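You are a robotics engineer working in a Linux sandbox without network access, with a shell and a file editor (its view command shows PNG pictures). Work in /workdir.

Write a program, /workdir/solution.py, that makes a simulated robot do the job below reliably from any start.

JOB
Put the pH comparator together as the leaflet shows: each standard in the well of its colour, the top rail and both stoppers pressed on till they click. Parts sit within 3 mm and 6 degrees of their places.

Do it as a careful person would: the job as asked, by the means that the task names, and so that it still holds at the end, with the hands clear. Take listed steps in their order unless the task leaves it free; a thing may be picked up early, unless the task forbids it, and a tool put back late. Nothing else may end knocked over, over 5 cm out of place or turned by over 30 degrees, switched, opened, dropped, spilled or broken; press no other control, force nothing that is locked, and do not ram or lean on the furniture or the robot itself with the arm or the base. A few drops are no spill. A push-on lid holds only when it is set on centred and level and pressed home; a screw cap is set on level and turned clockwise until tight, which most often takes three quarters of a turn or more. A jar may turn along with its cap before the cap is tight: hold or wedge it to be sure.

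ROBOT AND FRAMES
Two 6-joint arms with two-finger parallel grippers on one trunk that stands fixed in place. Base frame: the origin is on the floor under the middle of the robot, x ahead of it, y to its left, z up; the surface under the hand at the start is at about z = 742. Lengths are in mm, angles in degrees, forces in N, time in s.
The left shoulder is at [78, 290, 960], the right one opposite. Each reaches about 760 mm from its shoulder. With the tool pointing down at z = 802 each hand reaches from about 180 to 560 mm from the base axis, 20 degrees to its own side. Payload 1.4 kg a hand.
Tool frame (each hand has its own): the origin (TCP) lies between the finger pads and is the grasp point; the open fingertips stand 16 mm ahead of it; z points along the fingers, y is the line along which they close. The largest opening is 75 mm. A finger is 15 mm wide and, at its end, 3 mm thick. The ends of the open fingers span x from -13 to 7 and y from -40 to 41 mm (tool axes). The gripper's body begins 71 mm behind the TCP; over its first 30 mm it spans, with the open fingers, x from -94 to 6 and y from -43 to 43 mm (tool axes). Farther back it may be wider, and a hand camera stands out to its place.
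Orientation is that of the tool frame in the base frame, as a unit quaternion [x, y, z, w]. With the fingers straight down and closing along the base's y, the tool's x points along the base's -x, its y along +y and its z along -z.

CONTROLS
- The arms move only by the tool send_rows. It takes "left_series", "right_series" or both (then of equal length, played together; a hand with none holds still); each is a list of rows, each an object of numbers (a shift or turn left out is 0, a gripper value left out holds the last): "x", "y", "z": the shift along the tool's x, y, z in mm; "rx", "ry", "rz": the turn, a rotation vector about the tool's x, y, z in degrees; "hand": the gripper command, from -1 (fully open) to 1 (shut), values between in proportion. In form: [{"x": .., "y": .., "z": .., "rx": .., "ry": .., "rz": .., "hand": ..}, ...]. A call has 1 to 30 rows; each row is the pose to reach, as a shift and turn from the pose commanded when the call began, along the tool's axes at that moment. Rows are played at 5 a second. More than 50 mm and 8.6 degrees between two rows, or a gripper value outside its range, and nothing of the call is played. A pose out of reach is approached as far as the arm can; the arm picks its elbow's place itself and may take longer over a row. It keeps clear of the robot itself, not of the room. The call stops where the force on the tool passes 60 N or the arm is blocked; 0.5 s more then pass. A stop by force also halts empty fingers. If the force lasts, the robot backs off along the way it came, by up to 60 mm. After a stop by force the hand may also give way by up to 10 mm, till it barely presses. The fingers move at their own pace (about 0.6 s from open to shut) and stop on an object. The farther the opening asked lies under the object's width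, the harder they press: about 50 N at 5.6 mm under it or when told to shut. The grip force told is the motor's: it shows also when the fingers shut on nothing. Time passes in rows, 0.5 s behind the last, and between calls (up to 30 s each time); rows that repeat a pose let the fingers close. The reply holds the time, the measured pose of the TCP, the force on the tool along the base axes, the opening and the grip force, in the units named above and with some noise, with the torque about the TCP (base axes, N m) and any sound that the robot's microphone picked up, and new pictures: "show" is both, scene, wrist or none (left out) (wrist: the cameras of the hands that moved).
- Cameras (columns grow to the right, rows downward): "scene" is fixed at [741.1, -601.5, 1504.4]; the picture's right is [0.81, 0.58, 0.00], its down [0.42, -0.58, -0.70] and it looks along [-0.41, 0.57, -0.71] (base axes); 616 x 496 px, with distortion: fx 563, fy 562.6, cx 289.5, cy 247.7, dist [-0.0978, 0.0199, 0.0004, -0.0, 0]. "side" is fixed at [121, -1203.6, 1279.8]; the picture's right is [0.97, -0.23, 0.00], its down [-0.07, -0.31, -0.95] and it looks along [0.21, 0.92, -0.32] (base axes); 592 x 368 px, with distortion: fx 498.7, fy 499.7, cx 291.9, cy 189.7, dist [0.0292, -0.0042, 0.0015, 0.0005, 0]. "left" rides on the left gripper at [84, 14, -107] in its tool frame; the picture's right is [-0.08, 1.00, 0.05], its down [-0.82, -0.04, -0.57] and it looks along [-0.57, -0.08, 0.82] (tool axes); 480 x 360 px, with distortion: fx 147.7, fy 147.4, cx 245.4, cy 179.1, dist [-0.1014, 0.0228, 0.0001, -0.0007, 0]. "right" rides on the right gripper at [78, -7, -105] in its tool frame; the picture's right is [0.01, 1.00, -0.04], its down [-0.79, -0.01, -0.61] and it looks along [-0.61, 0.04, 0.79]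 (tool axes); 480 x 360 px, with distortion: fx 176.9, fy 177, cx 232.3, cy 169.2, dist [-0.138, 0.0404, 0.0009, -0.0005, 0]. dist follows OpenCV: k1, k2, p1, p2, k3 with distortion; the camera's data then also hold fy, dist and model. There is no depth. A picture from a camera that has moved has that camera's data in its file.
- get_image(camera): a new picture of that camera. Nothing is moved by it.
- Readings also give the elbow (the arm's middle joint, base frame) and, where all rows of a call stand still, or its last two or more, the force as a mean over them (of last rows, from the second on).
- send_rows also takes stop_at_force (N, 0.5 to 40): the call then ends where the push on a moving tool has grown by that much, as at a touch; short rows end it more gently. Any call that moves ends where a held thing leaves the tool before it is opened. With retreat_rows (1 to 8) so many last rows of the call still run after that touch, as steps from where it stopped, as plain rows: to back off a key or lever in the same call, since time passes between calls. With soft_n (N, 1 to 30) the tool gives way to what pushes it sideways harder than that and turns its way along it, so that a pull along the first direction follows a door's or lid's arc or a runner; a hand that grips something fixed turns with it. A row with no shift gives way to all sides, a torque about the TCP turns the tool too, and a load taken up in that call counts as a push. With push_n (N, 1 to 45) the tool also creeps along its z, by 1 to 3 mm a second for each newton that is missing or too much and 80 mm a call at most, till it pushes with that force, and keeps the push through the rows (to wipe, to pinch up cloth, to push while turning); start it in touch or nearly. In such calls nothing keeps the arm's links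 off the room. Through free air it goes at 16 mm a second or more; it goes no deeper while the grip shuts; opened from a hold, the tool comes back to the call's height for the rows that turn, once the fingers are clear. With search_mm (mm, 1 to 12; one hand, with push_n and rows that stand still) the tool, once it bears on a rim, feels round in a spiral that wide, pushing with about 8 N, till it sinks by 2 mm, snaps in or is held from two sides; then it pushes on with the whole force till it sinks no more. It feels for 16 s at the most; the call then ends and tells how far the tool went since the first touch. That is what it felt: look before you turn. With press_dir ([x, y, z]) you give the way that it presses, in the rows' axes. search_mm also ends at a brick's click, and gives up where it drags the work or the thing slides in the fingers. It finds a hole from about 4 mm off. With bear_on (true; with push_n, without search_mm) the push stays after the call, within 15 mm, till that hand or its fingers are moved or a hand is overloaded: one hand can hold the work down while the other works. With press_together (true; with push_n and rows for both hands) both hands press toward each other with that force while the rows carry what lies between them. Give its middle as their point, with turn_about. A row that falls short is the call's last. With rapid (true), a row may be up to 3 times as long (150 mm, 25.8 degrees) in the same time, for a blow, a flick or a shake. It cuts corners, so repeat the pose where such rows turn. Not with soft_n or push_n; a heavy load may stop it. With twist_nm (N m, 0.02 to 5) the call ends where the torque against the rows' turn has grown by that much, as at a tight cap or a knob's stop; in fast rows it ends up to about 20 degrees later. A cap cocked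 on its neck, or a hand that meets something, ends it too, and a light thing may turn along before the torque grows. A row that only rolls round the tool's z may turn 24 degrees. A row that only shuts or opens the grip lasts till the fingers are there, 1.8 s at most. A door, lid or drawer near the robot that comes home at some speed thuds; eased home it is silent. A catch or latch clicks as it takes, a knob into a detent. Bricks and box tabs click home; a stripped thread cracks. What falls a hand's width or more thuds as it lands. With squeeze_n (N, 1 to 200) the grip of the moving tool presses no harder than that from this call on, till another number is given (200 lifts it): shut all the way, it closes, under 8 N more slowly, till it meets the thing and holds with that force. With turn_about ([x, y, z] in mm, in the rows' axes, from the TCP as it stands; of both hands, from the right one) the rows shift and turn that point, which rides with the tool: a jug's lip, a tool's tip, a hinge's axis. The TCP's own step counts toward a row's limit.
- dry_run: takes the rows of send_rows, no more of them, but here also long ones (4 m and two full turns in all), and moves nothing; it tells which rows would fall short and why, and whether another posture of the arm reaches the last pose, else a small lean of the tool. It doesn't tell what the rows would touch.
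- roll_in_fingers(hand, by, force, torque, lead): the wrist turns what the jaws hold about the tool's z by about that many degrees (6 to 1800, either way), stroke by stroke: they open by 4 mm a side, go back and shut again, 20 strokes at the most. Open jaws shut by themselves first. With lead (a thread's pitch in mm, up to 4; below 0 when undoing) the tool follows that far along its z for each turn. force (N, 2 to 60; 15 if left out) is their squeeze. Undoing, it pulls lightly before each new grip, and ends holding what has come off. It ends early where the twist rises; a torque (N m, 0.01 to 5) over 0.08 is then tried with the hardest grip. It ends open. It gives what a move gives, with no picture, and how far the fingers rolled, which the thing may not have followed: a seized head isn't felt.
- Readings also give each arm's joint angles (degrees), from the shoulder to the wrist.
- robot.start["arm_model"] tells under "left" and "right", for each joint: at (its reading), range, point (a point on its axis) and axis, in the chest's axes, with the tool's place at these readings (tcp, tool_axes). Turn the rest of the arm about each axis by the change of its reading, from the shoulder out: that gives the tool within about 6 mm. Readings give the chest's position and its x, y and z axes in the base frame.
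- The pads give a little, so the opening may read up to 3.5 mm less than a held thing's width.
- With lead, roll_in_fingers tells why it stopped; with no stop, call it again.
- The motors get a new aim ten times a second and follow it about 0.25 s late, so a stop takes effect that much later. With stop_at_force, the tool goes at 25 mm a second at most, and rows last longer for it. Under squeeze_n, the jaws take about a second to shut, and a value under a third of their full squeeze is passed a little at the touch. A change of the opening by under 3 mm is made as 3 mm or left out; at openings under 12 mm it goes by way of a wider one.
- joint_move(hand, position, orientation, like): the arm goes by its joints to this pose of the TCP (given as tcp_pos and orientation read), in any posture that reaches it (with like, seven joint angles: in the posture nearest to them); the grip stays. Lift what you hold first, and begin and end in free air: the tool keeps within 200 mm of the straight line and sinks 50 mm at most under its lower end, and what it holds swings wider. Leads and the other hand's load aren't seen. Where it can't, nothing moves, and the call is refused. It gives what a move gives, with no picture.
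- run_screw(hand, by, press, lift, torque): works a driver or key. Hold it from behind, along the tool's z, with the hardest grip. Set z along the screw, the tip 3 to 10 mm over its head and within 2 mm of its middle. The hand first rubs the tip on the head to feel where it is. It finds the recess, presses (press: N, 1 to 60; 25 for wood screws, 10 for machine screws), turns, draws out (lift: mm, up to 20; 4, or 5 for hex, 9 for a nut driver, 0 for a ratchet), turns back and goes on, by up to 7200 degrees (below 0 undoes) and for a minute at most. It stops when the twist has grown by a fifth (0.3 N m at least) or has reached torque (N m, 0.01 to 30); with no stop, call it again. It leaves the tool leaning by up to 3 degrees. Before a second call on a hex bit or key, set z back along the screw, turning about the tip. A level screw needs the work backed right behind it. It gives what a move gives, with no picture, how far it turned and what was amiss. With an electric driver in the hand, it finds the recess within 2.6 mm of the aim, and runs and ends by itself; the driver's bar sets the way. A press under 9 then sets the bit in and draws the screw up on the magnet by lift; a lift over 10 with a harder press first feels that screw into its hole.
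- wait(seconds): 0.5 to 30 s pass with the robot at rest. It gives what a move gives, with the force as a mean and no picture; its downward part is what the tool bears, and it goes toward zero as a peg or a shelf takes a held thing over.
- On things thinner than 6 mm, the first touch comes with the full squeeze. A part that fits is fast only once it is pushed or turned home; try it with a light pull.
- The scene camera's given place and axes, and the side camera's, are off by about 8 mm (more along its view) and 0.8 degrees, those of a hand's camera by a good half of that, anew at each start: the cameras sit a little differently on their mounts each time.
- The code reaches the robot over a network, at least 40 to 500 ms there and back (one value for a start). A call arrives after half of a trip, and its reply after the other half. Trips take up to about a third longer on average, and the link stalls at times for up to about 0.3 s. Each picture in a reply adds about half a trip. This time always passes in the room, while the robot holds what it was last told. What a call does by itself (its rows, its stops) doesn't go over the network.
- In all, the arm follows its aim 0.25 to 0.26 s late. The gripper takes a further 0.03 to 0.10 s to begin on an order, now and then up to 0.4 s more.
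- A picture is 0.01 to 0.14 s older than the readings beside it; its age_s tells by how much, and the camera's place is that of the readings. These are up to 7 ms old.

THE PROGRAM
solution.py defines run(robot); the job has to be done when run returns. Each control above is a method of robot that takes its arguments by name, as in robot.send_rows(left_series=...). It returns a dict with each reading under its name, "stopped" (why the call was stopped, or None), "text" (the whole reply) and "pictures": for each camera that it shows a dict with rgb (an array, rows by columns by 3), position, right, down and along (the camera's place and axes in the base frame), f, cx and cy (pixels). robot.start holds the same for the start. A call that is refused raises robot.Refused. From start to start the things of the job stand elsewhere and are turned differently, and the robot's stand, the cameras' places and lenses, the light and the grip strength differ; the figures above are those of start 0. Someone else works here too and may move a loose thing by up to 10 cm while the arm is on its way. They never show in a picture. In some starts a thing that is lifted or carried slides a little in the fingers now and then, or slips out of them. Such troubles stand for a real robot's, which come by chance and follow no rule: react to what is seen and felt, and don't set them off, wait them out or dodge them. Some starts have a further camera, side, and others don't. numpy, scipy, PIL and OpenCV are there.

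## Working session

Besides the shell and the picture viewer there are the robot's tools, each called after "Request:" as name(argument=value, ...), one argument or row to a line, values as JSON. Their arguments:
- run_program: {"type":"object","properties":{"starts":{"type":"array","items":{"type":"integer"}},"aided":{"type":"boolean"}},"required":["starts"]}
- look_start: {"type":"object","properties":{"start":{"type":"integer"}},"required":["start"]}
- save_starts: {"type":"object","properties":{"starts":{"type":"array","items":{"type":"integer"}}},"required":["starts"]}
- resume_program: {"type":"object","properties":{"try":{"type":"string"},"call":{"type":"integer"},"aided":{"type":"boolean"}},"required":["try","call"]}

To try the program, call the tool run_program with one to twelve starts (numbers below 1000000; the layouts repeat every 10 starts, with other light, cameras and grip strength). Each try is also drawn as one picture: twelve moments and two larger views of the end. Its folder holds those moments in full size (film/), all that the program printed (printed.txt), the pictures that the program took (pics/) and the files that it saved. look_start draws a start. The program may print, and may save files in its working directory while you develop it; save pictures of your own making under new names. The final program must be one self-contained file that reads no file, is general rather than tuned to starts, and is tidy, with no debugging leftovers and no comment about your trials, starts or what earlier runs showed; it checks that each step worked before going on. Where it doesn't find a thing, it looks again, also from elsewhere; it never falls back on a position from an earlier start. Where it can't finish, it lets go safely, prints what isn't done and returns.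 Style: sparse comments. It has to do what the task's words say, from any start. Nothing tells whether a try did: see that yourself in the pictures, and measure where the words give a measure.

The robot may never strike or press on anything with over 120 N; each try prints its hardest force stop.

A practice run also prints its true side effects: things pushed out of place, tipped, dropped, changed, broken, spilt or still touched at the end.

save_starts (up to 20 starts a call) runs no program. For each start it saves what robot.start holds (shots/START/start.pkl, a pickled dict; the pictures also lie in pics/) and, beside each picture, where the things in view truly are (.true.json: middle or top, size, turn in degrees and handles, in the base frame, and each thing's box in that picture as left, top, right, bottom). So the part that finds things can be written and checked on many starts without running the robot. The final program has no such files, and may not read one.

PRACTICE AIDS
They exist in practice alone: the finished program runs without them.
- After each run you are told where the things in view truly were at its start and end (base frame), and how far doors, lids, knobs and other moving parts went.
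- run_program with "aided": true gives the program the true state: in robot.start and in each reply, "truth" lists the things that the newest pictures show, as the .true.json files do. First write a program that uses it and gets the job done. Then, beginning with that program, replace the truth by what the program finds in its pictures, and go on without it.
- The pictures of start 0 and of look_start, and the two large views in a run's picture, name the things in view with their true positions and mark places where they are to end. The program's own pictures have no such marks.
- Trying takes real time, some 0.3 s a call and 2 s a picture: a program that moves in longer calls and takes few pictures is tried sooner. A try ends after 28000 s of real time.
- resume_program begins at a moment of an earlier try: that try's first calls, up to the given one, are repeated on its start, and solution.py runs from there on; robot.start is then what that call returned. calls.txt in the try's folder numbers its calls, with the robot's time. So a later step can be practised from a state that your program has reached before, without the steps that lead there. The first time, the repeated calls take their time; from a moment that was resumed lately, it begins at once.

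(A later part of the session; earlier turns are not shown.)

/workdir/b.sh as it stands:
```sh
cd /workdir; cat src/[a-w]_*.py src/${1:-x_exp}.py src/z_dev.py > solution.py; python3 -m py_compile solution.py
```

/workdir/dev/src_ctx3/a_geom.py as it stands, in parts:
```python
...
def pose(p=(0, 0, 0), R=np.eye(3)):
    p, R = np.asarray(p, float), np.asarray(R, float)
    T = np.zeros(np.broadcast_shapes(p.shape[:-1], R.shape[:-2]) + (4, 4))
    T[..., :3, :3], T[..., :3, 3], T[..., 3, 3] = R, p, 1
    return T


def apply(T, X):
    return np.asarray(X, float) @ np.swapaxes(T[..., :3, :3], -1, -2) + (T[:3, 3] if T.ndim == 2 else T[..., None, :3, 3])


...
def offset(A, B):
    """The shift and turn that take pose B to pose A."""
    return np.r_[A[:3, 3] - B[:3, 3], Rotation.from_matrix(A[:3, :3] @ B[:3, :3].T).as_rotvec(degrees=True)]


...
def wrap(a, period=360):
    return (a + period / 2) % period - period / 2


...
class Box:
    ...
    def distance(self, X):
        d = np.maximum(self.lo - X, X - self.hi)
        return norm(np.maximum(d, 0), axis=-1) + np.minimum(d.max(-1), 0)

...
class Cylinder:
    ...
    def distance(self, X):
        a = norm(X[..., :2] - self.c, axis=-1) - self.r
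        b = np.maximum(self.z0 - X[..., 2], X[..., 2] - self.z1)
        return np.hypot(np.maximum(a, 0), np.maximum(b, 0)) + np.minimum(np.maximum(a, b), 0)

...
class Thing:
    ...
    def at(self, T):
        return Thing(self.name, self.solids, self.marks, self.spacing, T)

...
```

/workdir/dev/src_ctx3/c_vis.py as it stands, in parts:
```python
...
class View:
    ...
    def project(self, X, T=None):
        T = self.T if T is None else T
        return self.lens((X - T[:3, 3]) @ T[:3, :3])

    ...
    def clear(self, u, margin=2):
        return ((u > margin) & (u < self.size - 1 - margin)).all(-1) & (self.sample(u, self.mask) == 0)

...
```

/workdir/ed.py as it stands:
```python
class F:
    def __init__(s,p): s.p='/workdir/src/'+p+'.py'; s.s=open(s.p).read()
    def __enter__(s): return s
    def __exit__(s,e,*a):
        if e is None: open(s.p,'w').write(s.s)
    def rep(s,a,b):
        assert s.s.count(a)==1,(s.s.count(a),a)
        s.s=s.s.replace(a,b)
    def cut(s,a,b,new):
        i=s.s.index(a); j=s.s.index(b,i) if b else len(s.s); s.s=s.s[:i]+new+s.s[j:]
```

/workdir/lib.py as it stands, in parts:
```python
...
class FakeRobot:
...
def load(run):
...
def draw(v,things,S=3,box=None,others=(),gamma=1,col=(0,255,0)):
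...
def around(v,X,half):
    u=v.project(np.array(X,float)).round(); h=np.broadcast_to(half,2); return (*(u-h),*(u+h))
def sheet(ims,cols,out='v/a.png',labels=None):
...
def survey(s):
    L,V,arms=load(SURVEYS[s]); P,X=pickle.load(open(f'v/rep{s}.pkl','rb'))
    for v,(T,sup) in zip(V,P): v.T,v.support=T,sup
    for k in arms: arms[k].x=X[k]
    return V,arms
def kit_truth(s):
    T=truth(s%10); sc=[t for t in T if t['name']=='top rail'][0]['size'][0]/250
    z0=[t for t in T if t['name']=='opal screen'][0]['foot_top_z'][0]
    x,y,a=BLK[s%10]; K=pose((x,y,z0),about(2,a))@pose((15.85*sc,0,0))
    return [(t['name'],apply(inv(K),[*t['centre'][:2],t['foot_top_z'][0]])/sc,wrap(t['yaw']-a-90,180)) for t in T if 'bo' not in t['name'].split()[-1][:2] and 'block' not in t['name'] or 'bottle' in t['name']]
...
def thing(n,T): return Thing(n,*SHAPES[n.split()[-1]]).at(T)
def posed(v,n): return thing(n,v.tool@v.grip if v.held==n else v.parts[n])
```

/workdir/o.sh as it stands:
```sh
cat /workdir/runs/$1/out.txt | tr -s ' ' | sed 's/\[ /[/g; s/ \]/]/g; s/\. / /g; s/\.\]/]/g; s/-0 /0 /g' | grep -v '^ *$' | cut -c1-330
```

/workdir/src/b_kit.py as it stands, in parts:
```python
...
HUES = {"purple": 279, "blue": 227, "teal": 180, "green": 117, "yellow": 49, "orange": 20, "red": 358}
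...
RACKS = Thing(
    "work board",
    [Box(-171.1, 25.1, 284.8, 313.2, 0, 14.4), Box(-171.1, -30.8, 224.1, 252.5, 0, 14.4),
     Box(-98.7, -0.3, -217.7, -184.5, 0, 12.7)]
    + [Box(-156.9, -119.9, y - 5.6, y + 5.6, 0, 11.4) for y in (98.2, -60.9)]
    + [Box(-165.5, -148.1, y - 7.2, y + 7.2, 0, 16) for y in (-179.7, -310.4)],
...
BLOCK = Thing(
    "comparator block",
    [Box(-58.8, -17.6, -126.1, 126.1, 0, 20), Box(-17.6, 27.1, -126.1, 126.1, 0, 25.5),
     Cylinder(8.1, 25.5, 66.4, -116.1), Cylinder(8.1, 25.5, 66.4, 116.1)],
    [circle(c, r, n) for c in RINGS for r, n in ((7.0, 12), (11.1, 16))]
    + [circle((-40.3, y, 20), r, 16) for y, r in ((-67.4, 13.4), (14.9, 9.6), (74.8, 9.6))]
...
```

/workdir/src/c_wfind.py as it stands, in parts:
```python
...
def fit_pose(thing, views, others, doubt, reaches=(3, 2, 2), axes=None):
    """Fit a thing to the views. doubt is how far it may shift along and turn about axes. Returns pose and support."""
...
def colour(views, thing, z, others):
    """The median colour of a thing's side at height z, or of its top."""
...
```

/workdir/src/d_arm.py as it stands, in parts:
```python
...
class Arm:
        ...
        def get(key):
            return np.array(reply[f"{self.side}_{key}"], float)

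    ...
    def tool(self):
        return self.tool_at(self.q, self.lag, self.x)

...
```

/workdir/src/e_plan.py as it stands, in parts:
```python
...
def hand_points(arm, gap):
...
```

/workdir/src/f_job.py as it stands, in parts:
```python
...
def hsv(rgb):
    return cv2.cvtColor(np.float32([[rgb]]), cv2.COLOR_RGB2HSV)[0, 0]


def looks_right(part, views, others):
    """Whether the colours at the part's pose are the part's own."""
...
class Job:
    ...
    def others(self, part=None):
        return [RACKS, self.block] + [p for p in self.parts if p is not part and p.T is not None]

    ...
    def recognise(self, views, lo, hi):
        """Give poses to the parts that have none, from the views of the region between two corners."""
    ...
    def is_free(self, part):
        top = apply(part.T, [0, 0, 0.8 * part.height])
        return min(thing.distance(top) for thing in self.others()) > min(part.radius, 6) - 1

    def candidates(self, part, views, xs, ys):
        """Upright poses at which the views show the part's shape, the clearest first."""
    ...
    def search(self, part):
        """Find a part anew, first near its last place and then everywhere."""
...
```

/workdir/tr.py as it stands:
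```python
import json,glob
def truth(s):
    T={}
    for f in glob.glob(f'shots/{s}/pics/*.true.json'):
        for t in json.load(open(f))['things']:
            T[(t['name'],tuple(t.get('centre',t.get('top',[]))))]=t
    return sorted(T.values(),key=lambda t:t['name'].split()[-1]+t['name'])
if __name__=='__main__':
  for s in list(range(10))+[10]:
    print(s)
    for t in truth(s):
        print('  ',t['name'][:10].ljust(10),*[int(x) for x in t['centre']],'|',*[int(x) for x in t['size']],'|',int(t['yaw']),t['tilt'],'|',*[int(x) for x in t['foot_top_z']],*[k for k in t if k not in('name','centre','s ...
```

```bash
cd /workdir; sh o.sh 018_start4 | cut -c1-200; echo; sh o.sh 018_start5 | grep -v "in hand\|seated" | cut -c1-200 | tail -32
```

```text
opal screen left 39 8 1.5 check [-0.3 0.1 -0.2] 0.64 0.58 1.2 gap 2.9 off [1 -0.6 0.1 -0.2 0.3 -0.4]
 lean 0 1.9 
 in hand [0.2 0.6 0 -0.2 -0.1 0.5] 0.61 0.68 
 in hand [0 0.5 0 -0.3 -0.2 0.7] 0.64 0.65 1.2 0.9 1.1 1.1 1.4 0.5 at [0.3 0.6 20.7 -0.1 0.6 21.1] then [2.7 0 17.4 2.3 0 18.8] 18 [0 -0.4 4.7] 
 in hand [-0.1 0.6 0.3 -0.1 -0.3 0.5] 0.61 0.65 1.6 1.3 0.4 at [0 1.1 20.7 0 1.1 21] then [0.2 -0.8 15.3 -0.5 -0.7 18] 18 [-0.4 0.2 2.7] 
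 in hand [0 0.5 -0.1 -0.3 0 0.6] 0.62 0.63 2.5 1.6 0.7 at [1.6 0.7 20.4 1.8 0.7 20.4] then [2.9 -0.6 17.4 2.9 -0.6 18.4] 18 [-0.4 -0.6 3.1] 
 in hand [0 0.7 0.2 -0.1 -0.2 0.4] 0.63 0.65 0.8 at [-0.7 0.3 20.8 -1.8 0.3 20.5] then [0.2 -1.5 16.5 -1.3 -1.5 18.7] 18 [-0.8 0.1 3.1] 
 in hand [0.1 0.4 0 -0.3 -0.1 0.6] 0.63 0.62 2.1 1.5 0.6 at [0.2 -1 21.4 0.3 -1 21.8] then [2.1 -1.9 17.4 2.1 -1.9 19.1] 18 [-0.3 -0.5 2.4] 
 in hand [0.1 0.7 0.1 0 -0.1 0.3] 0.62 0.65 0.9 1.7 1.3 1.5 1.7 0.9 at [0 3.1 21.9 -0.7 3.1 21.8] then [0.2 2.7 17.3 -0.4 2.7 18.4] 18 [-0.6 0.2 3.6] 
 in hand [0 0.6 0.1 -0.3 -0.2 0.5] 0.6 0.67 2.3 1.4 1.0 0.8 at [0.7 -0.1 21.6 0.3 -0.1 21.3] then [0.6 0 12.1 0.1 0 11.6] 18 [-0.4 -0.1 1.2] 
 seated [0.4 -0.6 -1.4 -0.3 -0.6 -0.7] [0.5 -0.7 3.9] block [0.5 0.7 -0.1]
 lifts [-0.8 -1.2] [0 -0.5 -1 -0.1 0 -0] 0.73 0.71
purple standard left 33 8 1.1 check [-0.1 0.2 0] 0.56 0.61 1.4 1.3 gap 13.2 off [-0.2 -0.1 -0.9 -0.3 0 0.1]
 lean 0 7.9 3.3 3.2 5.0 2.3 
 in hand [0.1 0.5 0.4 0 -0.3 0] 0.69 0.69 
 in hand [0.4 1 0 0 0.1 -0] 0.57 0.66 2.2 0.6 at [-0.1 -0.3 22.2] then [0.5 -0.4 17.7] 18 [0.3 -0.4 3.6] 
 in hand [0.2 0.5 0.4 0.2 -0.1 -0.2] 0.56 0.65 0.9 1.9 1.7 0.9 at [-1.2 -0.6 21.6] then [-0.2 -1.7 17.1] 18 [-0.1 -2.2 6] 
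 in hand [0.3 0.6 0.2 -0.1 0 0.1] 0.57 0.65 1.8 3.4 2.3 1.5 1.5 1.7 1.5 1.4 1.3 at [0.4 0.4 22.1] then [0.5 -0.6 17.5] 18 [-1 -1.1 2.3] 
 in hand [0.4 0.8 0.1 -0.1 0 0.1] 0.58 0.66 0.7 at [-1.2 -0.5 21.2] then [-0.5 -0.5 14.7] 18 [0 -0.5 2] 
 seated [-0.5 -0.5 0] [-0.2 -0.6 2.3] block [-0.4 0.2 0.1]
 lifts [-0.1 -0.1] [-0.1 -0.1 -0.1 0 0 -0] 0.63 0.67
blue standard left 27 5 0.8 check [-0.6 0 0] 0.51 0.63 1.7 0.6 gap 13.2 off [0.4 0.9 -0.5 -0.1 0.3 -0.2]
 lean 0 4.6 0.5 
 in hand [-0.3 0.6 0.3 0 -0.6 0] 0.53 0.71 
 in hand [-0.2 0.3 0.2 -0.1 -0.3 0] 0.46 0.7 0.9 2.8 2.1 1.4 0.9 at [0.3 -0.7 22] then [3.3 -4.4 19.1] 18 [1.3 -2 5.1] 
 in hand [-0.1 0.8 0.2 0.2 -0.3 -0.1] 0.51 0.69 1.6 1.4 0.9 at [-2.3 -0.3 21.2] then [-2 -0.9 15] 18 [-0.9 0.2 1.5] 
 seated [-2 -0.8 0.3] [-0.3 -0.2 2.7] block [0.4 -0.1 -0.1]
 lifts [-0.6 -0.6] [0 0.3 -0.6 0 0 0] 0.53 0.7
teal standard right 27 5 1.0 check [0.2 -0.5 -0] 0.59 0.59 1.4 1.1 gap 13.2 off [0.3 -0.8 -0.4 0.1 0.1 0.2]
 lean 0 2.0 
 in hand [-0.2 -0.3 0.3 0.1 -0.5 -0] 0.54 0.78 
 in hand [0 -0.7 0.1 0.2 -0.1 -0.1] 0.65 0.75 2.6 2.8 3.6 2.3 1.9 2.5 2.8 2.6 0.7 at [0.3 -0.3 21.6] then [0.3 -0.2 17.8] 18 [-1.6 0.9 4.1] 
 in hand [0 -0.7 0.1 0 0 0] 0.66 0.76 1.1 1.8 1.3 2.0 0.7 at [-1.1 -0.5 22.1] then [-1.1 -0.4 14.5] 18 [-0.2 -0.1 0.6] 
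 seated [0.1 -0.2 0.5] [-0.7 -0.3 2.8] block [0.2 -0.1 -0.1]
 lifts [0.2 0.2] [0 -0.2 0.2 0 0 -0] 0.58 0.77
green standard left 21 4 0.4 check [-0.3 -0.1 0] 0.54 0.61 1.1 gap 13.2 off [1 0 0.4 -0.2 0 -0.3]
 lean 0 2.1 1.4 
 in hand [0.2 0.4 0.4 -0.1 -0.2 0] 0.51 0.72 
 in hand [0.5 0.9 0.3 0.2 0.1 -0.1] 0.53 0.72 1.9 0.7 at [-0.2 -0.2 20.4] then [-0.2 -0.2 11.2] 18 [0 0.2 1.3] 
 seated [-0.2 0 -0.2] [0.6 -0.5 4.8] block [0.1 -0.2 -0]
 lifts [0 -0] [0 -0.2 0 0 0 -0] 0.57 0.72
yellow standard left 21 5 1.4 check [-0.5 -0.2 0] 0.66 0.65 1.8 0.9 gap 13.4 off [-1 0.4 -0.3 0 -0.1 -0.2]
 lean 0 2.6 0.9 
 in hand [-0.4 0 0.1 -0.1 -0.6 0] 0.57 0.74 
 in hand [-0.2 0.4 -0.3 0 0 0] 0.61 0.73 1.6 3.1 0.4 at [-0.4 -0.1 22.1] then [-0.3 0.1 13.1] 18 [-0.7 0 1.6] 
 seated [-0.5 -0.3 -0.1] [0 -0.9 3.8] block [0.3 -0.1 -0]
 lifts [0.1 0.1] [0 -0.1 0.1 0 0 -0] 0.61 0.73
orange standard left 21 4 2.1 0.7 check [-0.2 0 0] 0.51 0.66 1.2 gap 13.2 off [-0.8 -0.3 0.7 -0.1 0 -0.1]
 lean 0 2.6 3.6 2.1 
 in hand [0.1 0.3 0.2 0 -0.4 -0] 0.55 0.74 
 in hand [0.3 0.8 0.2 0.4 0.1 -0.2] 0.67 0.72 1.1 2.3 1.0 1.0 at [0.6 -0.5 21.6] then [4.1 -2.8 18.4] 18 [0.3 -1 3.7] 
 in hand [0.2 0.8 0.2 0.3 -0.1 -0.1] 0.62 0.7 0.8 at [-0.8 0 21.9] then [-0.3 -0.4 14.4] 18 [-0.5 -0.8 1.1] 
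 seated [-0.3 -0.5 0.3] [0.6 -0.7 4.8] block [0.3 -0.2 -0]
 lifts [0.1 0.1] [0 -0.2 0.1 0 0 -0] 0.55 0.72
Traceback (most recent call last):
 File "solution.py", line 1426, in run
 main(Spy())
 ~~~~^^^^^^^
 File "solution.py", line 1382, in main
 job.fit(part)
 ~~~~~~~^^^^^^
 File "solution.py", line 1367, in fit
 self.carry(part)
 ~~~~~~~~~~^^^^^^
 File "solution.py", line 1334, in carry
 arm, T, gap, spot = self.route(part)
 ~~~~~~~~~~^^^^^^
 File "solution.py", line 1316, in route
 best, spot = best_carry(self.arms, part, [part.seat], things)[0], part.seat
 ~~~~~~~~~~^^^^^^^^^^^^^^^^^^^^^^^^^^^^^^^^^^^^^^
 File "solution.py", line 965, in best_carry
 cost, T, gap = takings(arm, part, holds, things)
 ~~~~~~~^^^^^^^^^^^^^^^^^^^^^^^^^^
 File "solution.py", line 930, in takings
 T, margins = part.T @ turns(part)[:, None] @ holds, (3, 5, 8)
 ~~~~~~~^~~~~~~~~~~~~~~~~~~~~~
ValueError: matmul: Input operand 0 does not have enough dimensions (has 0, gufunc core with signature (n?,k),(k,m?)->(n?,m?) requires 1)

 lean 0 1.8 
 lifts [0 -0] [0 0.2 0 0 0 -0] 0.63 0.76
green standard right 33 5 2.0 check [-0.1 -0.2 0] 0.48 0.73 1.3 0.8 gap 13.5 off [1 0.2 0.5 -0.1 0 0.1]
 lean 0 1.8 
 lifts [-0.2 -0.2] [0 0.1 -0.2 0 0 -0] 0.6 0.73
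yellow standard left 33 6 1.1 check [-0.2 0 0] 0.52 0.67 1.8 1.0 gap 13.5 off [1 -0.7 0.4 0 0.3 -0.1]
 lean 0 4.0 1.7 
 lifts [0 -0] [-0.1 -0.2 0 0 0 -0] 0.58 0.74
orange standard left 33 5 0.8 check [-0.6 0 0] 0.57 0.7 1.5 0.6 gap 13.5 off [0.8 0.1 0.1 -0.1 0.1 0.1]
 lean 0 1.9 
 lifts [-0.1 -0.1] [0 -0.3 -0.1 0 0 0] 0.62 0.76
red standard left 27 7 1.5 check [-0.3 0.4 0] 0.54 0.62 1.2 gap 13.5 off [-0.9 0.3 -1 -0.1 -0.1 -0.3]
 lean 0 3.6 2.6 1.7 
 lifts [-0.1 -0.1] [0 0 -0.1 0 0 -0] 0.6 0.75
top rail right 10 11 0.8 check [0.9 0 -0.3] 0.07 0.67 !! the top rail isn't where it was
!! the top rail is out of reach
!! the top rail is out of reach
!! the top rail is out of reach
!! the top rail is out of reach
!! the top rail is out of reach
!! the top rail is out of reach
!! the top rail is out of reach
Traceback (most recent call last):
 File "solution.py", line 1426, in run
 main(Spy())
 ~~~~^^^^^^^
 File "solution.py", line 1382, in main
 job.fit(part)
 ~~~~~~~^^^^^^
 File "solution.py", line 1374, in fit
 raise Trouble(f"the {part.name} couldn't be put in")
<run_path>.Trouble: the top rail couldn't be put in
```

View /workdir/runs/018_start4/film.png

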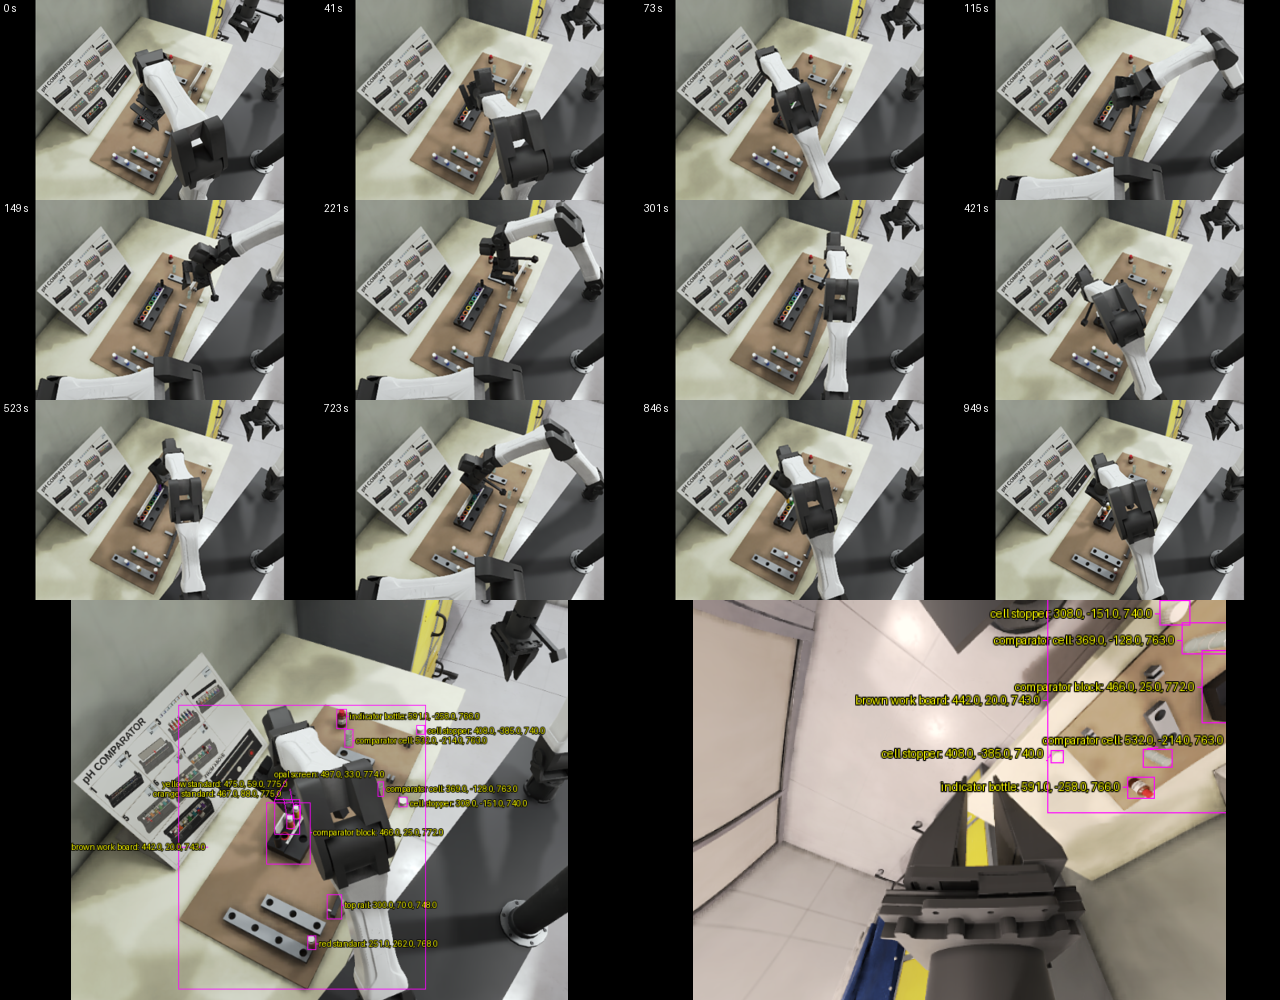

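```bash
cd /workdir && export OMP_NUM_THREADS=1 OPENBLAS_NUM_THREADS=1 && cat >> lib.py <<'E'
def others_in(v,n=None): return [RACKS,BLOCK.at(v.block)]+[thing(k,T) for k,T in v.parts.items() if k!=n]
def fake_job(L,arms):
    job=Job(FakeRobot(L['log'][0][2])); job.arms=list(arms.values()); return job
def history(L,word):
    last={}
    for i,(n,k,o) in enumerate(L['log']):
        for t in o.get('truth') or []:
            if word in t['name']:
                key=(tuple(t['centre']),t['yaw'],t['tilt'])
                if key not in last: print(i,o.get('clock'),t['name'],key)
                last[key]=1
E
cat > t.py <<'E'
from lib import *
L,V,arms=load('runs/018_start4')
print(str(L['log'][0][2]['truth'])[:300])
history(L,'rail')
job=fake_job(L,arms)
S=[v for v in V if not v.parts]
print(len(S),[round(v.support,2) for v in S])
job.recognise(S,(-290,-560),(170,480))
for p in job.parts: print(p.name,None if p.T is None else offset(p.T,pose()).round(1))
p=job.parts[7]
xs,ys=np.arange(-290,170),np.arange(-560,480)
for s,T,near in job.candidates(p,S,xs,ys): print(round(s,2),T[:3,3],[hsv(colour(near,p.at(T),sh*p.height,job.others())).round(2) for sh in (1,.65)])
for n,x,a in kit_truth(4):
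    if 'red' in n: X=x; print(X)
near=sorted([v for v in S if v.clear(v.project(X+[0,0,30]))],key=lambda v:norm(v.eye-X))[:8]
sheet([draw(v,[],4,around(v,X+[0,0,30],35)) for v in near],4,labels=[(v.eye-X).round() for v in near])
E
python3 t.py
```

```text
[{'name': 'green standard', 'centre': [379.0, 254.0, 768.0], 'size': [14.0, 14.0, 59.0], 'yaw': 15.0, 'tilt': 0, 'foot_top_z': [738.0, 797.0]}, {'name': 'purple standard', 'centre': [419.0, 327.0, 768.0], 'size': [14.0, 14.0, 59.0], 'yaw': -93.0, 'tilt': 0, 'foot_top_z': [738.0, 797.0]}, {'name': 'o
0 0.0 top rail ((308.0, 72.0, 751.0), -68.0, 2)
116 353.4 top rail ((308.0, 72.0, 751.0), -68.0, 3)
120 362.8 top rail ((300.0, 70.0, 748.0), -72.0, 90)
37 [np.float64(0.64), np.float64(0.66), np.float64(0.72), np.float64(0.74), np.float64(0.61), np.float64(0.68), np.float64(0.64), np.float64(0.7), np.float64(0.67), np.float64(0.59), np.float64(0.66), np.float64(0.65), np.float64(0.68), np.float64(0.58), np.float64(0.67), np.float64(0.7), np.float64(0.54), np.float64(0.43), np.float64(0.44), np.float64(0.63), np.float64(0.67), np.float64(0.62), np.float64(0.58), np.float64(0.65), np.float64(0.58), np.float64(0.66), np.float64(0.7), np.float64(0.72), np.float64(0.68), np.float64(0.72), np.float64(0.67), np.float64(0.58), np.float64(0.57), np.float64(0.7), np.float64(0.61), np.float64(0.58), np.float64(0.67)]
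opal screen [-141.3 -247.6   -0.2   -0.     0.2  176.5]
purple standard [ 11.1 299.1  -0.    0.   -0.    0. ]
blue standard [-45.  299.1  -0.    0.   -0.   -0. ]
teal standard [-157.2  238.5    0.     0.     0.    -0. ]
green standard [-44.8 238.5  -0.   -0.   -0.    0. ]
yellow standard [-101.2  298.9    0.     0.    -0.    -0. ]
orange standard [-101.2  238.4   -0.     0.    -0.    -0. ]
red standard None
top rail [-155.9   82.     2.6    0.7   -0.     7.6]
middle cell [-144.7 -123.8    0.    -0.    -0.    -0. ]
outer cell [  -9.8 -244.1    0.     0.    -0.     0. ]
middle stopper [-207.7 -131.    -7.7    0.     0.     0. ]
outer stopper [-168.2 -377.6   -7.7   -0.    -0.     0. ]
indicator bottle [  35.8 -299.7    0.     0.    -0.     0. ]
0.52 [-164.88  276.82   -0.  ] [array([109.66,   0.02, 215.44], dtype=float32), array([  9.61,   0.8 , 105.75], dtype=float32)]
[-164.4   275.49    0.  ]
```

View /workdir/v/a.png

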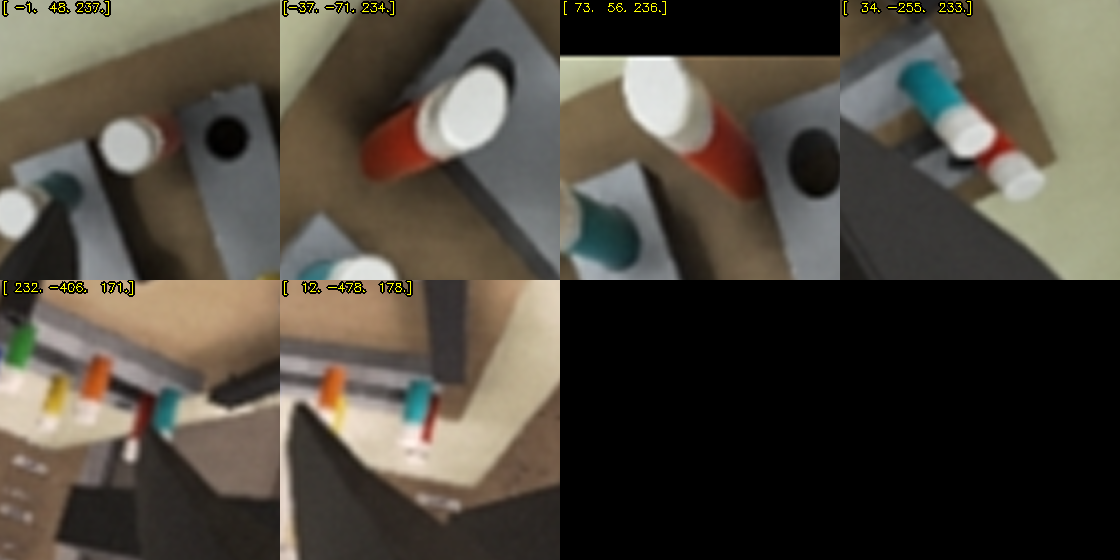

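```bash
cd /workdir && export OMP_NUM_THREADS=1 OPENBLAS_NUM_THREADS=1 && cat > t.py <<'E'
from lib import *
ims=[];lab=[]
for run in ('018_start4','017_start4'):
    L,V,arms=load('runs/'+run)
    k0=[k for k,v in enumerate(V) if v.parts][0]
    rail=posed(V[k0],'top rail')
    for v in V[k0-3:k0+5]:
        T,s=fit_pose(rail,[v],[RACKS,BLOCK],(0.3,0.2,0.3,0,0,0.1))
        print(run,v.i,L['log'][v.i][2].get('clock'),v.side,v.held,round(s,2),v.tool[:3,3].round())
    for m in L['moves']:
        if V[k0].i-3<=m['i']<=V[k0+1].i:
            a=arms[m['side']]; print('   ',m['i'],L['log'][m['i']][2].get('clock'),m['tool'][:3,3].round(),'clear',rail.distance(apply(m['tool'],hand_points(a,20))).min().round())
    near=sorted([v for v in V[:k0] if v.clear(v.project(rail.middle))],key=lambda v:norm(v.eye-rail.middle))
    for v in (near[0],V[k0+1]): ims.append(draw(v,[],1.3)); lab.append(v.i)
sheet(ims,2,labels=lab)
E
python3 t.py
```

```text
018_start4 90 None left None 0.0 [ 53. 323. 142.]
018_start4 92 None left None 0.4 [-48. 319. 133.]
018_start4 94 None left None 0.41 [-143.  311.  127.]
018_start4 98 None left None 0.0 [-140. -213.   92.]
018_start4 106 None left opal screen 0.39 [ 15.  32. 120.]
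018_start4 108 None left opal screen 0.34 [14. 32. 84.]
018_start4 117 None left opal screen 0.34 [18. 36. 84.]
018_start4 123 None left opal screen 0.19 [15. 34. 82.]
    96 303.5 [-142. -213.   89.] clear 89.0
    97 306.7 [-141. -213.   90.] clear 90.0
    99 309.3 [-138. -213.   66.] clear 69.0
    100 312.5 [-139. -214.   45.] clear 55.0
    102 316.7 [-137. -214.   78.] clear 79.0
    103 319.5 [-138. -213.  135.] clear 132.0
    104 324.2 [ 14.  35. 120.] clear 162.0
    105 327.1 [ 15.  32. 120.] clear 162.0
017_start4 90 None left None 0.0 [ 54. 323. 142.]
017_start4 92 None left None 0.4 [-49. 319. 133.]
017_start4 94 None left None 0.4 [-143.  311.  127.]
017_start4 99 None left None 0.0 [-138. -214.   94.]
017_start4 106 None left None 0.0 [-139. -212.   45.]
017_start4 108 None left opal screen 0.0 [-138. -213.   74.]
017_start4 114 None left opal screen 0.35 [18. 38. 84.]
017_start4 120 None left opal screen 0.36 [17. 35. 84.]
    96 303.9 [-142. -213.   89.] clear 89.0
    97 307.1 [-141. -212.   86.] clear 86.0
    98 310.3 [-138. -214.   92.] clear 93.0
    100 312.8 [-139. -216.   68.] clear 72.0
    101 316.0 [-139. -215.   47.] clear 56.0
    102 319.2 [-138. -213.   46.] clear 55.0
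    103 322.4 [-141. -212.   41.] clear 52.0
    104 325.6 [-139. -212.   45.] clear 53.0
```

View /workdir/v/a.png

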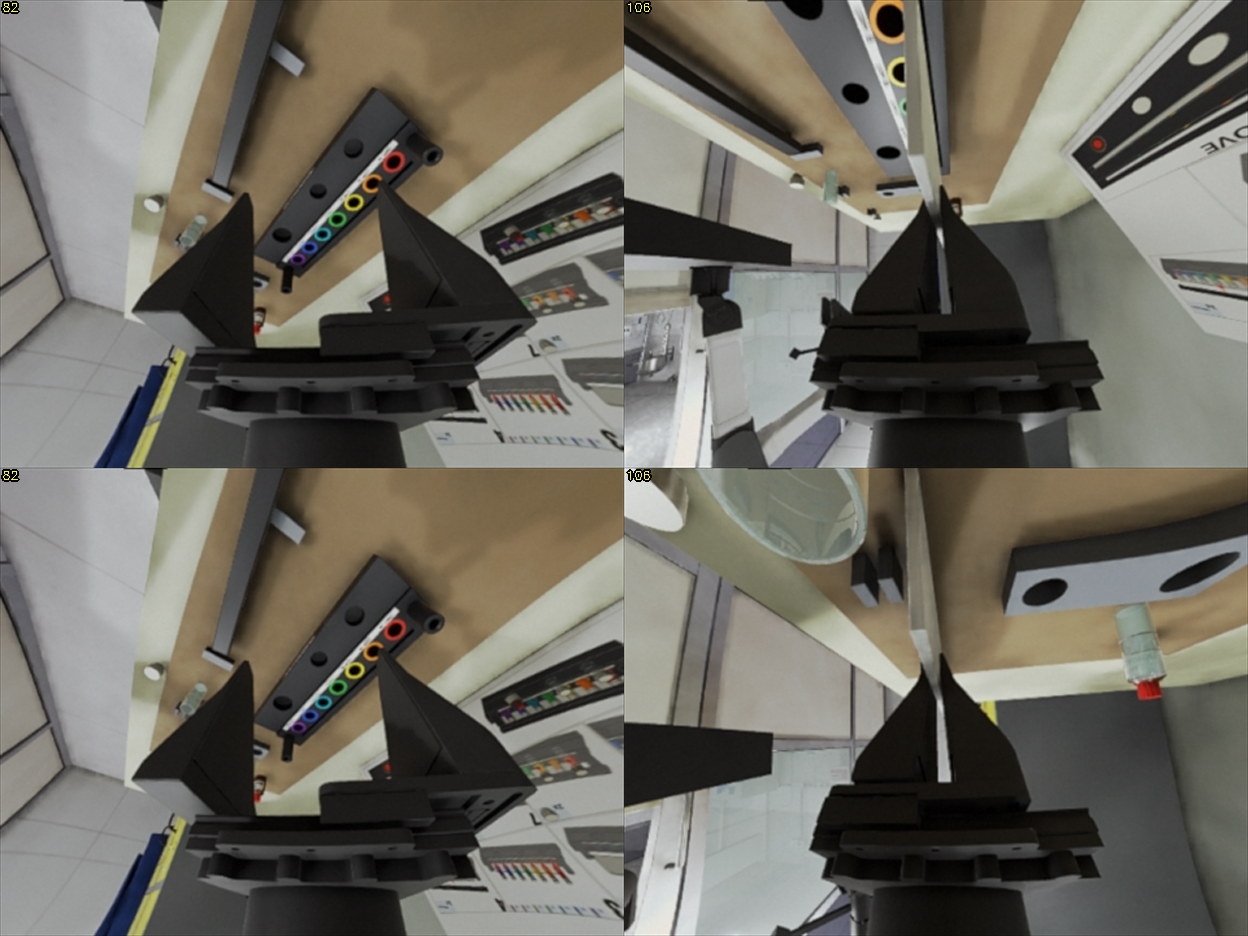

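```bash
cd /workdir && export OMP_NUM_THREADS=1 OPENBLAS_NUM_THREADS=1 && cat > t.py <<'E'
from lib import *
for s in range(10):
    V,arms=survey(s); V=[v for v in V if v.support]
    P={n:thing(n,pose(x)) for n,x,a in kit_truth(s) if 'standard' in n}
    rows=[[],[],[],[]]
    for c in HUES:
        p=P[c+' standard']; oth=[RACKS,BLOCK]+[q for q in P.values() if q is not p]
        near=sorted((v for v in V if v.clear(v.project(p.middle))),key=lambda v:norm(v.eye-p.middle))[:6]
        p.T,_=fit_pose(p,near,oth,(3,3,0,0,0,0),(4,3,2,2))
        top,side=(colour(near,p,sh*p.height,oth) for sh in (1,.65))
        rows[0].append(wrap(hsv(side)[0]-HUES[c])); rows[1].append(wrap(hsv(side/top)[0]-HUES[c])); rows[2].append(hsv(side)[1]*100); rows[3].append(hsv(top)[1]*100)
    print(s,*[np.array(r).round().astype(int) for r in rows])
E
python3 t.py
```

```text
0 [-5 -4 -5  1 -3 -1  1] [-1 -3 -4  0 -7 -3  1] [55 80 72 69 73 75 70] [6 7 5 4 6 6 5]
1 [-10  -2  -9  -4   0  -7  -4] [-7 -2 -6 -5 -4 -8 -4] [69 80 82 72 84 63 77] [8 1 7 4 7 5 8]
2 [  2  -5 -11  -5  -2   2  -5] [-3 -4 -7 -3 -1  2 -6] [55 81 73 79 90 88 83] [6 7 5 7 6 7 6]
3 [-9  1  9  5  0  4  3] [-5  1  7  2 -2  4  3] [75 82 80 69 81 86 83] [9 3 7 9 9 5 7]
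4 [-1  3  4  6  4  3  9] [-1  3  5  6  4  3  8] [72 79 68 66 98 87 87] [1 2 2 1 1 1 2]
5 [ 8  6  7 -3 -5  0  3] [2 2 2 0 2 3 4] [61 67 58 59 81 80 81] [10 10 10 11 11 10 10]
6 [ 1 -6 -4 -3  3 -3  0] [ 3 -5 -3 -4  0 -4  0] [59 75 80 69 86 80 73] [4 3 3 4 4 4 4]
7 [ 2 -1  1 -1  2 -2 -4] [-4 -3  2  1  4 -2 -5] [63 66 72 70 92 84 80] [7 8 8 8 6 5 5]
8 [ 7  0 -8 -7 -5 -4  0] [ 4  2 -3 -6 -6 -5 -1] [54 71 67 55 71 76 71] [5 5 5 5 6 5 5]
9 [ 4  2  5 -1  2  2  3] [ 3  0  3 -1  7  3  3] [71 69 78 57 84 84 83] [4 6 6 3 7 4 6]
```

```bash
cd /workdir && export OMP_NUM_THREADS=1 OPENBLAS_NUM_THREADS=1 && cat > t.py <<'E'
from ed import F
with F('a_geom') as f:
    f.rep('from scipy.spatial','from scipy.optimize import linear_sum_assignment\nfrom scipy.spatial')
with F('f_job') as f:
    f.rep('''    if part.kind == "standard" and (side[1] < 0.33 or min(HUES, key=lambda c: abs(wrap(HUES[c] - side[0]))) not in part.name):
        return False
    return tint < 0.26 and light > 115
''','''    return tint < 0.26 and light > 115 and (part.kind != "standard" or side[1] > 0.33)


def sort_standards(parts):
    """Share out the poses found among the standards so that the hues seen there fit best."""
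    found = [(part.T, part.hue) for part in parts if part.T is not None]
    misfit = wrap(np.subtract.outer([hue for _, hue in found], [HUES[part.name.split()[0]] for part in parts]))
    for part in parts:
        part.T = None
    for i, j in zip(*linear_sum_assignment(np.minimum(misfit ** 2, 40 ** 2))):
        if abs(misfit[i, j]) < 25:
            parts[j].T, parts[j].hue = found[i]
''')
    f.cut('''                for part in wanted:
                    if part.T is None''','''    def is_free''','''                if wanted and self.is_free(wanted[0].at(T)) and looks_right(wanted[0].at(T), near, self.others()):
                    part = wanted.pop(0)
                    part.hue, part.T = hsv(colour(near, part.at(T), 0.65 * part.height, self.others()))[0], T
        sort_standards([p for p in self.parts if p.kind == "standard" and p not in self.seated])

''')
    f.rep('''        self.survey(views)
''','''        self.survey(views)
        for part in self.parts:
            if part.T is None:
                self.search(part)
''')
E
python3 t.py; cat > t.py <<'E'
from lib import *
L,V,arms=load('runs/018_start4')
job=fake_job(L,arms)
S=[v for v in V if not v.parts]
job.recognise(S,(-290,-560),(170,480))
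for p in job.parts[1:8]: print(p.name,None if p.T is None else offset(p.T,pose()).round(1),p.hue)
job.seated=job.parts[:8]; job.recognise(S,(-290,-560),(170,480))
E
python3 t.py; sh b.sh x_full
```

```text
purple standard [ 11.1 299.1  -0.    0.   -0.    0. ] 280.55197
blue standard [-45.  299.1  -0.    0.   -0.   -0. ] 229.71068
teal standard [-157.2  238.5    0.     0.     0.    -0. ] 187.35475
green standard [-44.8 238.5  -0.   -0.   -0.    0. ] 121.40267
yellow standard [-101.2  298.9    0.     0.    -0.    -0. ] 52.119087
orange standard [-101.2  238.4   -0.     0.    -0.    -0. ] 23.125113
red standard [-164.9  276.8   -0.     0.    -0.     0. ] 9.625788
```

Request:
run_program(
  starts=[6,7,8,9],
  aided=true,
)

```text
start 6: the program ran to its end; ended at 1700 s after 705 calls; force stops 0; side effects: pc rail is still touched; picture: runs/019_start6/film.png
truly, at the start (base frame, mm): green standard middle [330.0, 269.0, 782.0], turned -92.0 degrees; purple standard middle [356.0, 233.0, 782.0], turned -80.0 degrees; orange standard middle [288.0, 195.0, 782.0], turned -154.0 degrees; blue standard middle [288.0, 284.0, 782.0], turned 19.0 degrees; red standard middle [411.0, 215.0, 782.0], turned 111.0 degrees; teal standard middle [459.0, 315.0, 782.0], turned 42.0 degrees; yellow standard middle [402.0, 305.0, 782.0], turned 64.0 degrees; opal screen middle [381.0, -255.0, 781.0], turned 95.0 degrees; comparator cell middle [433.0, -367.0, 777.0], turned -125.0 degrees; comparator cell middle [563.0, -254.0, 777.0], turned 128.0 degrees; indicator bottle middle [472.0, -406.0, 772.0], turned 41.0 degrees; top rail middle [348.0, -6.0, 765.0], turned 107.0 degrees; cell stopper middle [512.0, -152.0, 761.0], turned 18.0 degrees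; cell stopper middle [412.0, -235.0, 761.0], turned 15.0 degrees; brown work board middle [462.0, 3.0, 757.0], turned -80.0 degrees; comparator block middle [486.0, 7.0, 786.0], turned -80.0 degrees
truly, at the end (base frame, mm): green standard middle [430.0, -45.0, 895.0], turned 26.0 degrees; purple standard middle [515.0, -82.0, 896.0], turned -75.0 degrees; orange standard middle [373.0, -21.0, 894.0], turned -16.0 degrees; blue standard middle [486.0, -70.0, 895.0], turned 13.0 degrees; red standard middle [344.0, -9.0, 894.0], turned -152.0 degrees; teal standard middle [458.0, -58.0, 895.0], turned 108.0 degrees; yellow standard middle [401.0, -33.0, 895.0], turned 130.0 degrees; opal screen middle [435.0, -31.0, 893.0], turned 157.0 degrees; comparator cell middle [440.0, -407.0, 777.0], turned -118.0 degrees; comparator cell middle [554.0, -279.0, 777.0], turned 135.0 degrees; indicator bottle middle [476.0, -417.0, 772.0], turned 42.0 degrees; top rail middle [430.0, -44.0, 928.0], turned -23.0 degrees; cell stopper middle [491.0, -184.0, 761.0], turned 26.0 degrees; cell stopper middle [402.0, -279.0, 761.0], turned 22.0 degrees; comparator block middle [423.0, -61.0, 893.0], turned -23.0 degrees; brown work board middle [422.0, -37.0, 757.0], turned -73.0 degrees
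on.py", line 1164, in face_block
    raise Trouble("the block can't be made out")
<run_path>.Trouble: the block can't be made out

 cpu 63 pics 128

start 7: the program ran to its end; ended at 1104 s after 468 calls; force stops 0; side effects: none; picture: runs/019_start7/film.png
truly, at the start (base frame, mm): green standard middle [472.0, 45.0, 768.0], turned 61.0 degrees; purple standard middle [528.0, 38.0, 768.0], turned 63.0 degrees; orange standard middle [472.0, 135.0, 768.0], turned -129.0 degrees; blue standard middle [396.0, 71.0, 768.0], turned 177.0 degrees; red standard middle [423.0, 113.0, 768.0], turned 40.0 degrees; teal standard middle [592.0, 92.0, 768.0], turned 168.0 degrees; yellow standard middle [533.0, 127.0, 768.0], turned 70.0 degrees; opal screen middle [355.0, -434.0, 767.0], turned 83.0 degrees; comparator cell middle [376.0, -578.0, 756.0], turned 18.0 degrees; comparator cell middle [423.0, -366.0, 764.0], turned -118.0 degrees; indicator bottle middle [483.0, -545.0, 766.0], turned -101.0 degrees; top rail middle [416.0, -106.0, 752.0], turned -83.0 degrees; cell stopper middle [324.0, -269.0, 741.0], turned 39.0 degrees; cell stopper middle [308.0, -523.0, 748.0], turned -28.0 degrees; comparator block middle [528.0, -205.0, 773.0], turned -97.0 degrees; brown work board middle [503.0, -202.0, 744.0], turned -97.0 degrees
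truly, at the end (base frame, mm): green standard middle [544.0, -207.0, 776.0], turned 11.0 degrees; purple standard middle [533.0, -297.0, 776.0], turned 23.0 degrees; orange standard middle [552.0, -146.0, 776.0], turned -178.0 degrees; blue standard middle [537.0, -267.0, 776.0], turned 127.0 degrees; red standard middle [555.0, -116.0, 776.0], turned 0.0 degrees; teal standard middle [541.0, -237.0, 776.0], turned 127.0 degrees; yellow standard middle [547.0, -177.0, 776.0], turned 23.0 degrees; opal screen middle [560.0, -208.0, 775.0], turned -97.0 degrees; comparator cell middle [513.0, -127.0, 771.0], turned 68.0 degrees; comparator cell middle [505.0, -186.0, 771.0], turned -97.0 degrees; indicator bottle middle [496.0, -269.0, 774.0], turned -72.0 degrees; top rail middle [544.0, -207.0, 808.0], turned 83.0 degrees; cell stopper middle [505.0, -186.0, 798.0], turned 69.0 degrees; cell stopper middle [513.0, -127.0, 798.0], turned 61.0 degrees; comparator block middle [528.0, -205.0, 773.0], turned -97.0 degrees
 cpu 47 pics 105

start 8: the program ran to its end; ended at 933 s after 310 calls; force stops 1, the hardest at 60 N; side effects: none; picture: runs/019_start8/film.png
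truly, at the start (base frame, mm): green standard middle [327.0, 181.0, 770.0], turned -56.0 degrees; purple standard middle [384.0, 240.0, 770.0], turned -79.0 degrees; orange standard middle [381.0, 202.0, 770.0], turned 115.0 degrees; blue standard middle [495.0, 237.0, 770.0], turned -127.0 degrees; red standard middle [440.0, 238.0, 770.0], turned 7.0 degrees; teal standard middle [329.0, 241.0, 770.0], turned 31.0 degrees; yellow standard middle [438.0, 178.0, 770.0], turned 2.0 degrees; opal screen middle [316.0, -298.0, 769.0], turned 89.0 degrees; comparator cell middle [522.0, -360.0, 766.0], turned 114.0 degrees; comparator cell middle [352.0, -267.0, 766.0], turned 4.0 degrees; indicator bottle middle [378.0, -491.0, 761.0], turned -137.0 degrees; top rail middle [340.0, -37.0, 755.0], turned 89.0 degrees; cell stopper middle [414.0, -346.0, 751.0], turned -151.0 degrees; cell stopper middle [307.0, -48.0, 751.0], turned 30.0 degrees; comparator block middle [461.0, -59.0, 775.0], turned -91.0 degrees; brown work board middle [437.0, -58.0, 746.0], turned -91.0 degrees
truly, at the end (base frame, mm): green standard middle [327.0, 181.0, 770.0], turned -56.0 degrees; purple standard middle [476.0, -148.0, 778.0], turned -148.0 degrees; orange standard middle [381.0, 202.0, 770.0], turned 115.0 degrees; blue standard middle [476.0, -119.0, 778.0], turned -127.0 degrees; red standard middle [440.0, 238.0, 770.0], turned 7.0 degrees; teal standard middle [361.0, -92.0, 749.0], turned 13.0 degrees; yellow standard middle [438.0, 178.0, 770.0], turned 2.0 degrees; opal screen middle [492.0, -60.0, 777.0], turned 89.0 degrees; comparator cell middle [522.0, -360.0, 766.0], turned 114.0 degrees; comparator cell middle [352.0, -267.0, 766.0], turned 4.0 degrees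; indicator bottle middle [378.0, -491.0, 761.0], turned -137.0 degrees; top rail middle [340.0, -37.0, 755.0], turned 89.0 degrees; cell stopper middle [414.0, -346.0, 751.0], turned -151.0 degrees; cell stopper middle [307.0, -48.0, 751.0], turned 30.0 degrees; brown work board middle [437.0, -58.0, 746.0], turned -91.0 degrees; comparator block middle [461.0, -59.0, 775.0], turned -91.0 degrees
in search
    raise Trouble(f"the {part.name} is nowhere to be seen")
<run_path>.Trouble: the teal standard is nowhere to be seen

 cpu 40 pics 85

start 9: the program ran to its end; ended at 792 s after 308 calls; force stops 0; side effects: none; picture: runs/019_start9/film.png
truly, at the start (base frame, mm): green standard middle [478.0, 34.0, 772.0], turned -117.0 degrees; purple standard middle [596.0, 16.0, 772.0], turned -5.0 degrees; orange standard middle [537.0, 25.0, 772.0], turned -94.0 degrees; blue standard middle [462.0, 88.0, 772.0], turned 154.0 degrees; red standard middle [603.0, 107.0, 772.0], turned 154.0 degrees; teal standard middle [665.0, 70.0, 772.0], turned -161.0 degrees; yellow standard middle [547.0, 89.0, 772.0], turned 173.0 degrees; opal screen middle [397.0, -474.0, 771.0], turned 81.0 degrees; comparator cell middle [465.0, -402.0, 767.0], turned -130.0 degrees; comparator cell middle [384.0, -369.0, 767.0], turned -36.0 degrees; indicator bottle middle [458.0, -519.0, 770.0], turned -126.0 degrees; top rail middle [447.0, -191.0, 755.0], turned 76.0 degrees; cell stopper middle [392.0, -250.0, 751.0], turned -67.0 degrees; cell stopper middle [438.0, -483.0, 751.0], turned -135.0 degrees; brown work board middle [561.0, -236.0, 746.0], turned -99.0 degrees; comparator block middle [586.0, -240.0, 777.0], turned -99.0 degrees
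truly, at the end (base frame, mm): green standard middle [478.0, 34.0, 772.0], turned -117.0 degrees; purple standard middle [596.0, 16.0, 772.0], turned -5.0 degrees; orange standard middle [537.0, 25.0, 772.0], turned -94.0 degrees; blue standard middle [462.0, 88.0, 772.0], turned 154.0 degrees; red standard middle [603.0, 107.0, 772.0], turned 154.0 degrees; teal standard middle [665.0, 70.0, 772.0], turned -161.0 degrees; yellow standard middle [547.0, 89.0, 772.0], turned 173.0 degrees; opal screen middle [619.0, -246.0, 779.0], turned -99.0 degrees; comparator cell middle [465.0, -402.0, 767.0], turned -130.0 degrees; comparator cell middle [384.0, -369.0, 767.0], turned -36.0 degrees; indicator bottle middle [458.0, -519.0, 770.0], turned -126.0 degrees; top rail middle [447.0, -191.0, 755.0], turned 76.0 degrees; cell stopper middle [392.0, -250.0, 751.0], turned -67.0 degrees; cell stopper middle [438.0, -483.0, 751.0], turned -135.0 degrees; comparator block middle [586.0, -240.0, 777.0], turned -99.0 degrees; brown work board middle [561.0, -236.0, 746.0], turned -99.0 degrees
line 1388, in fit
    raise Trouble(f"the {part.name} couldn't be put in")
<run_path>.Trouble: the opal screen couldn't be put in

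 cpu 64 pics 93
```

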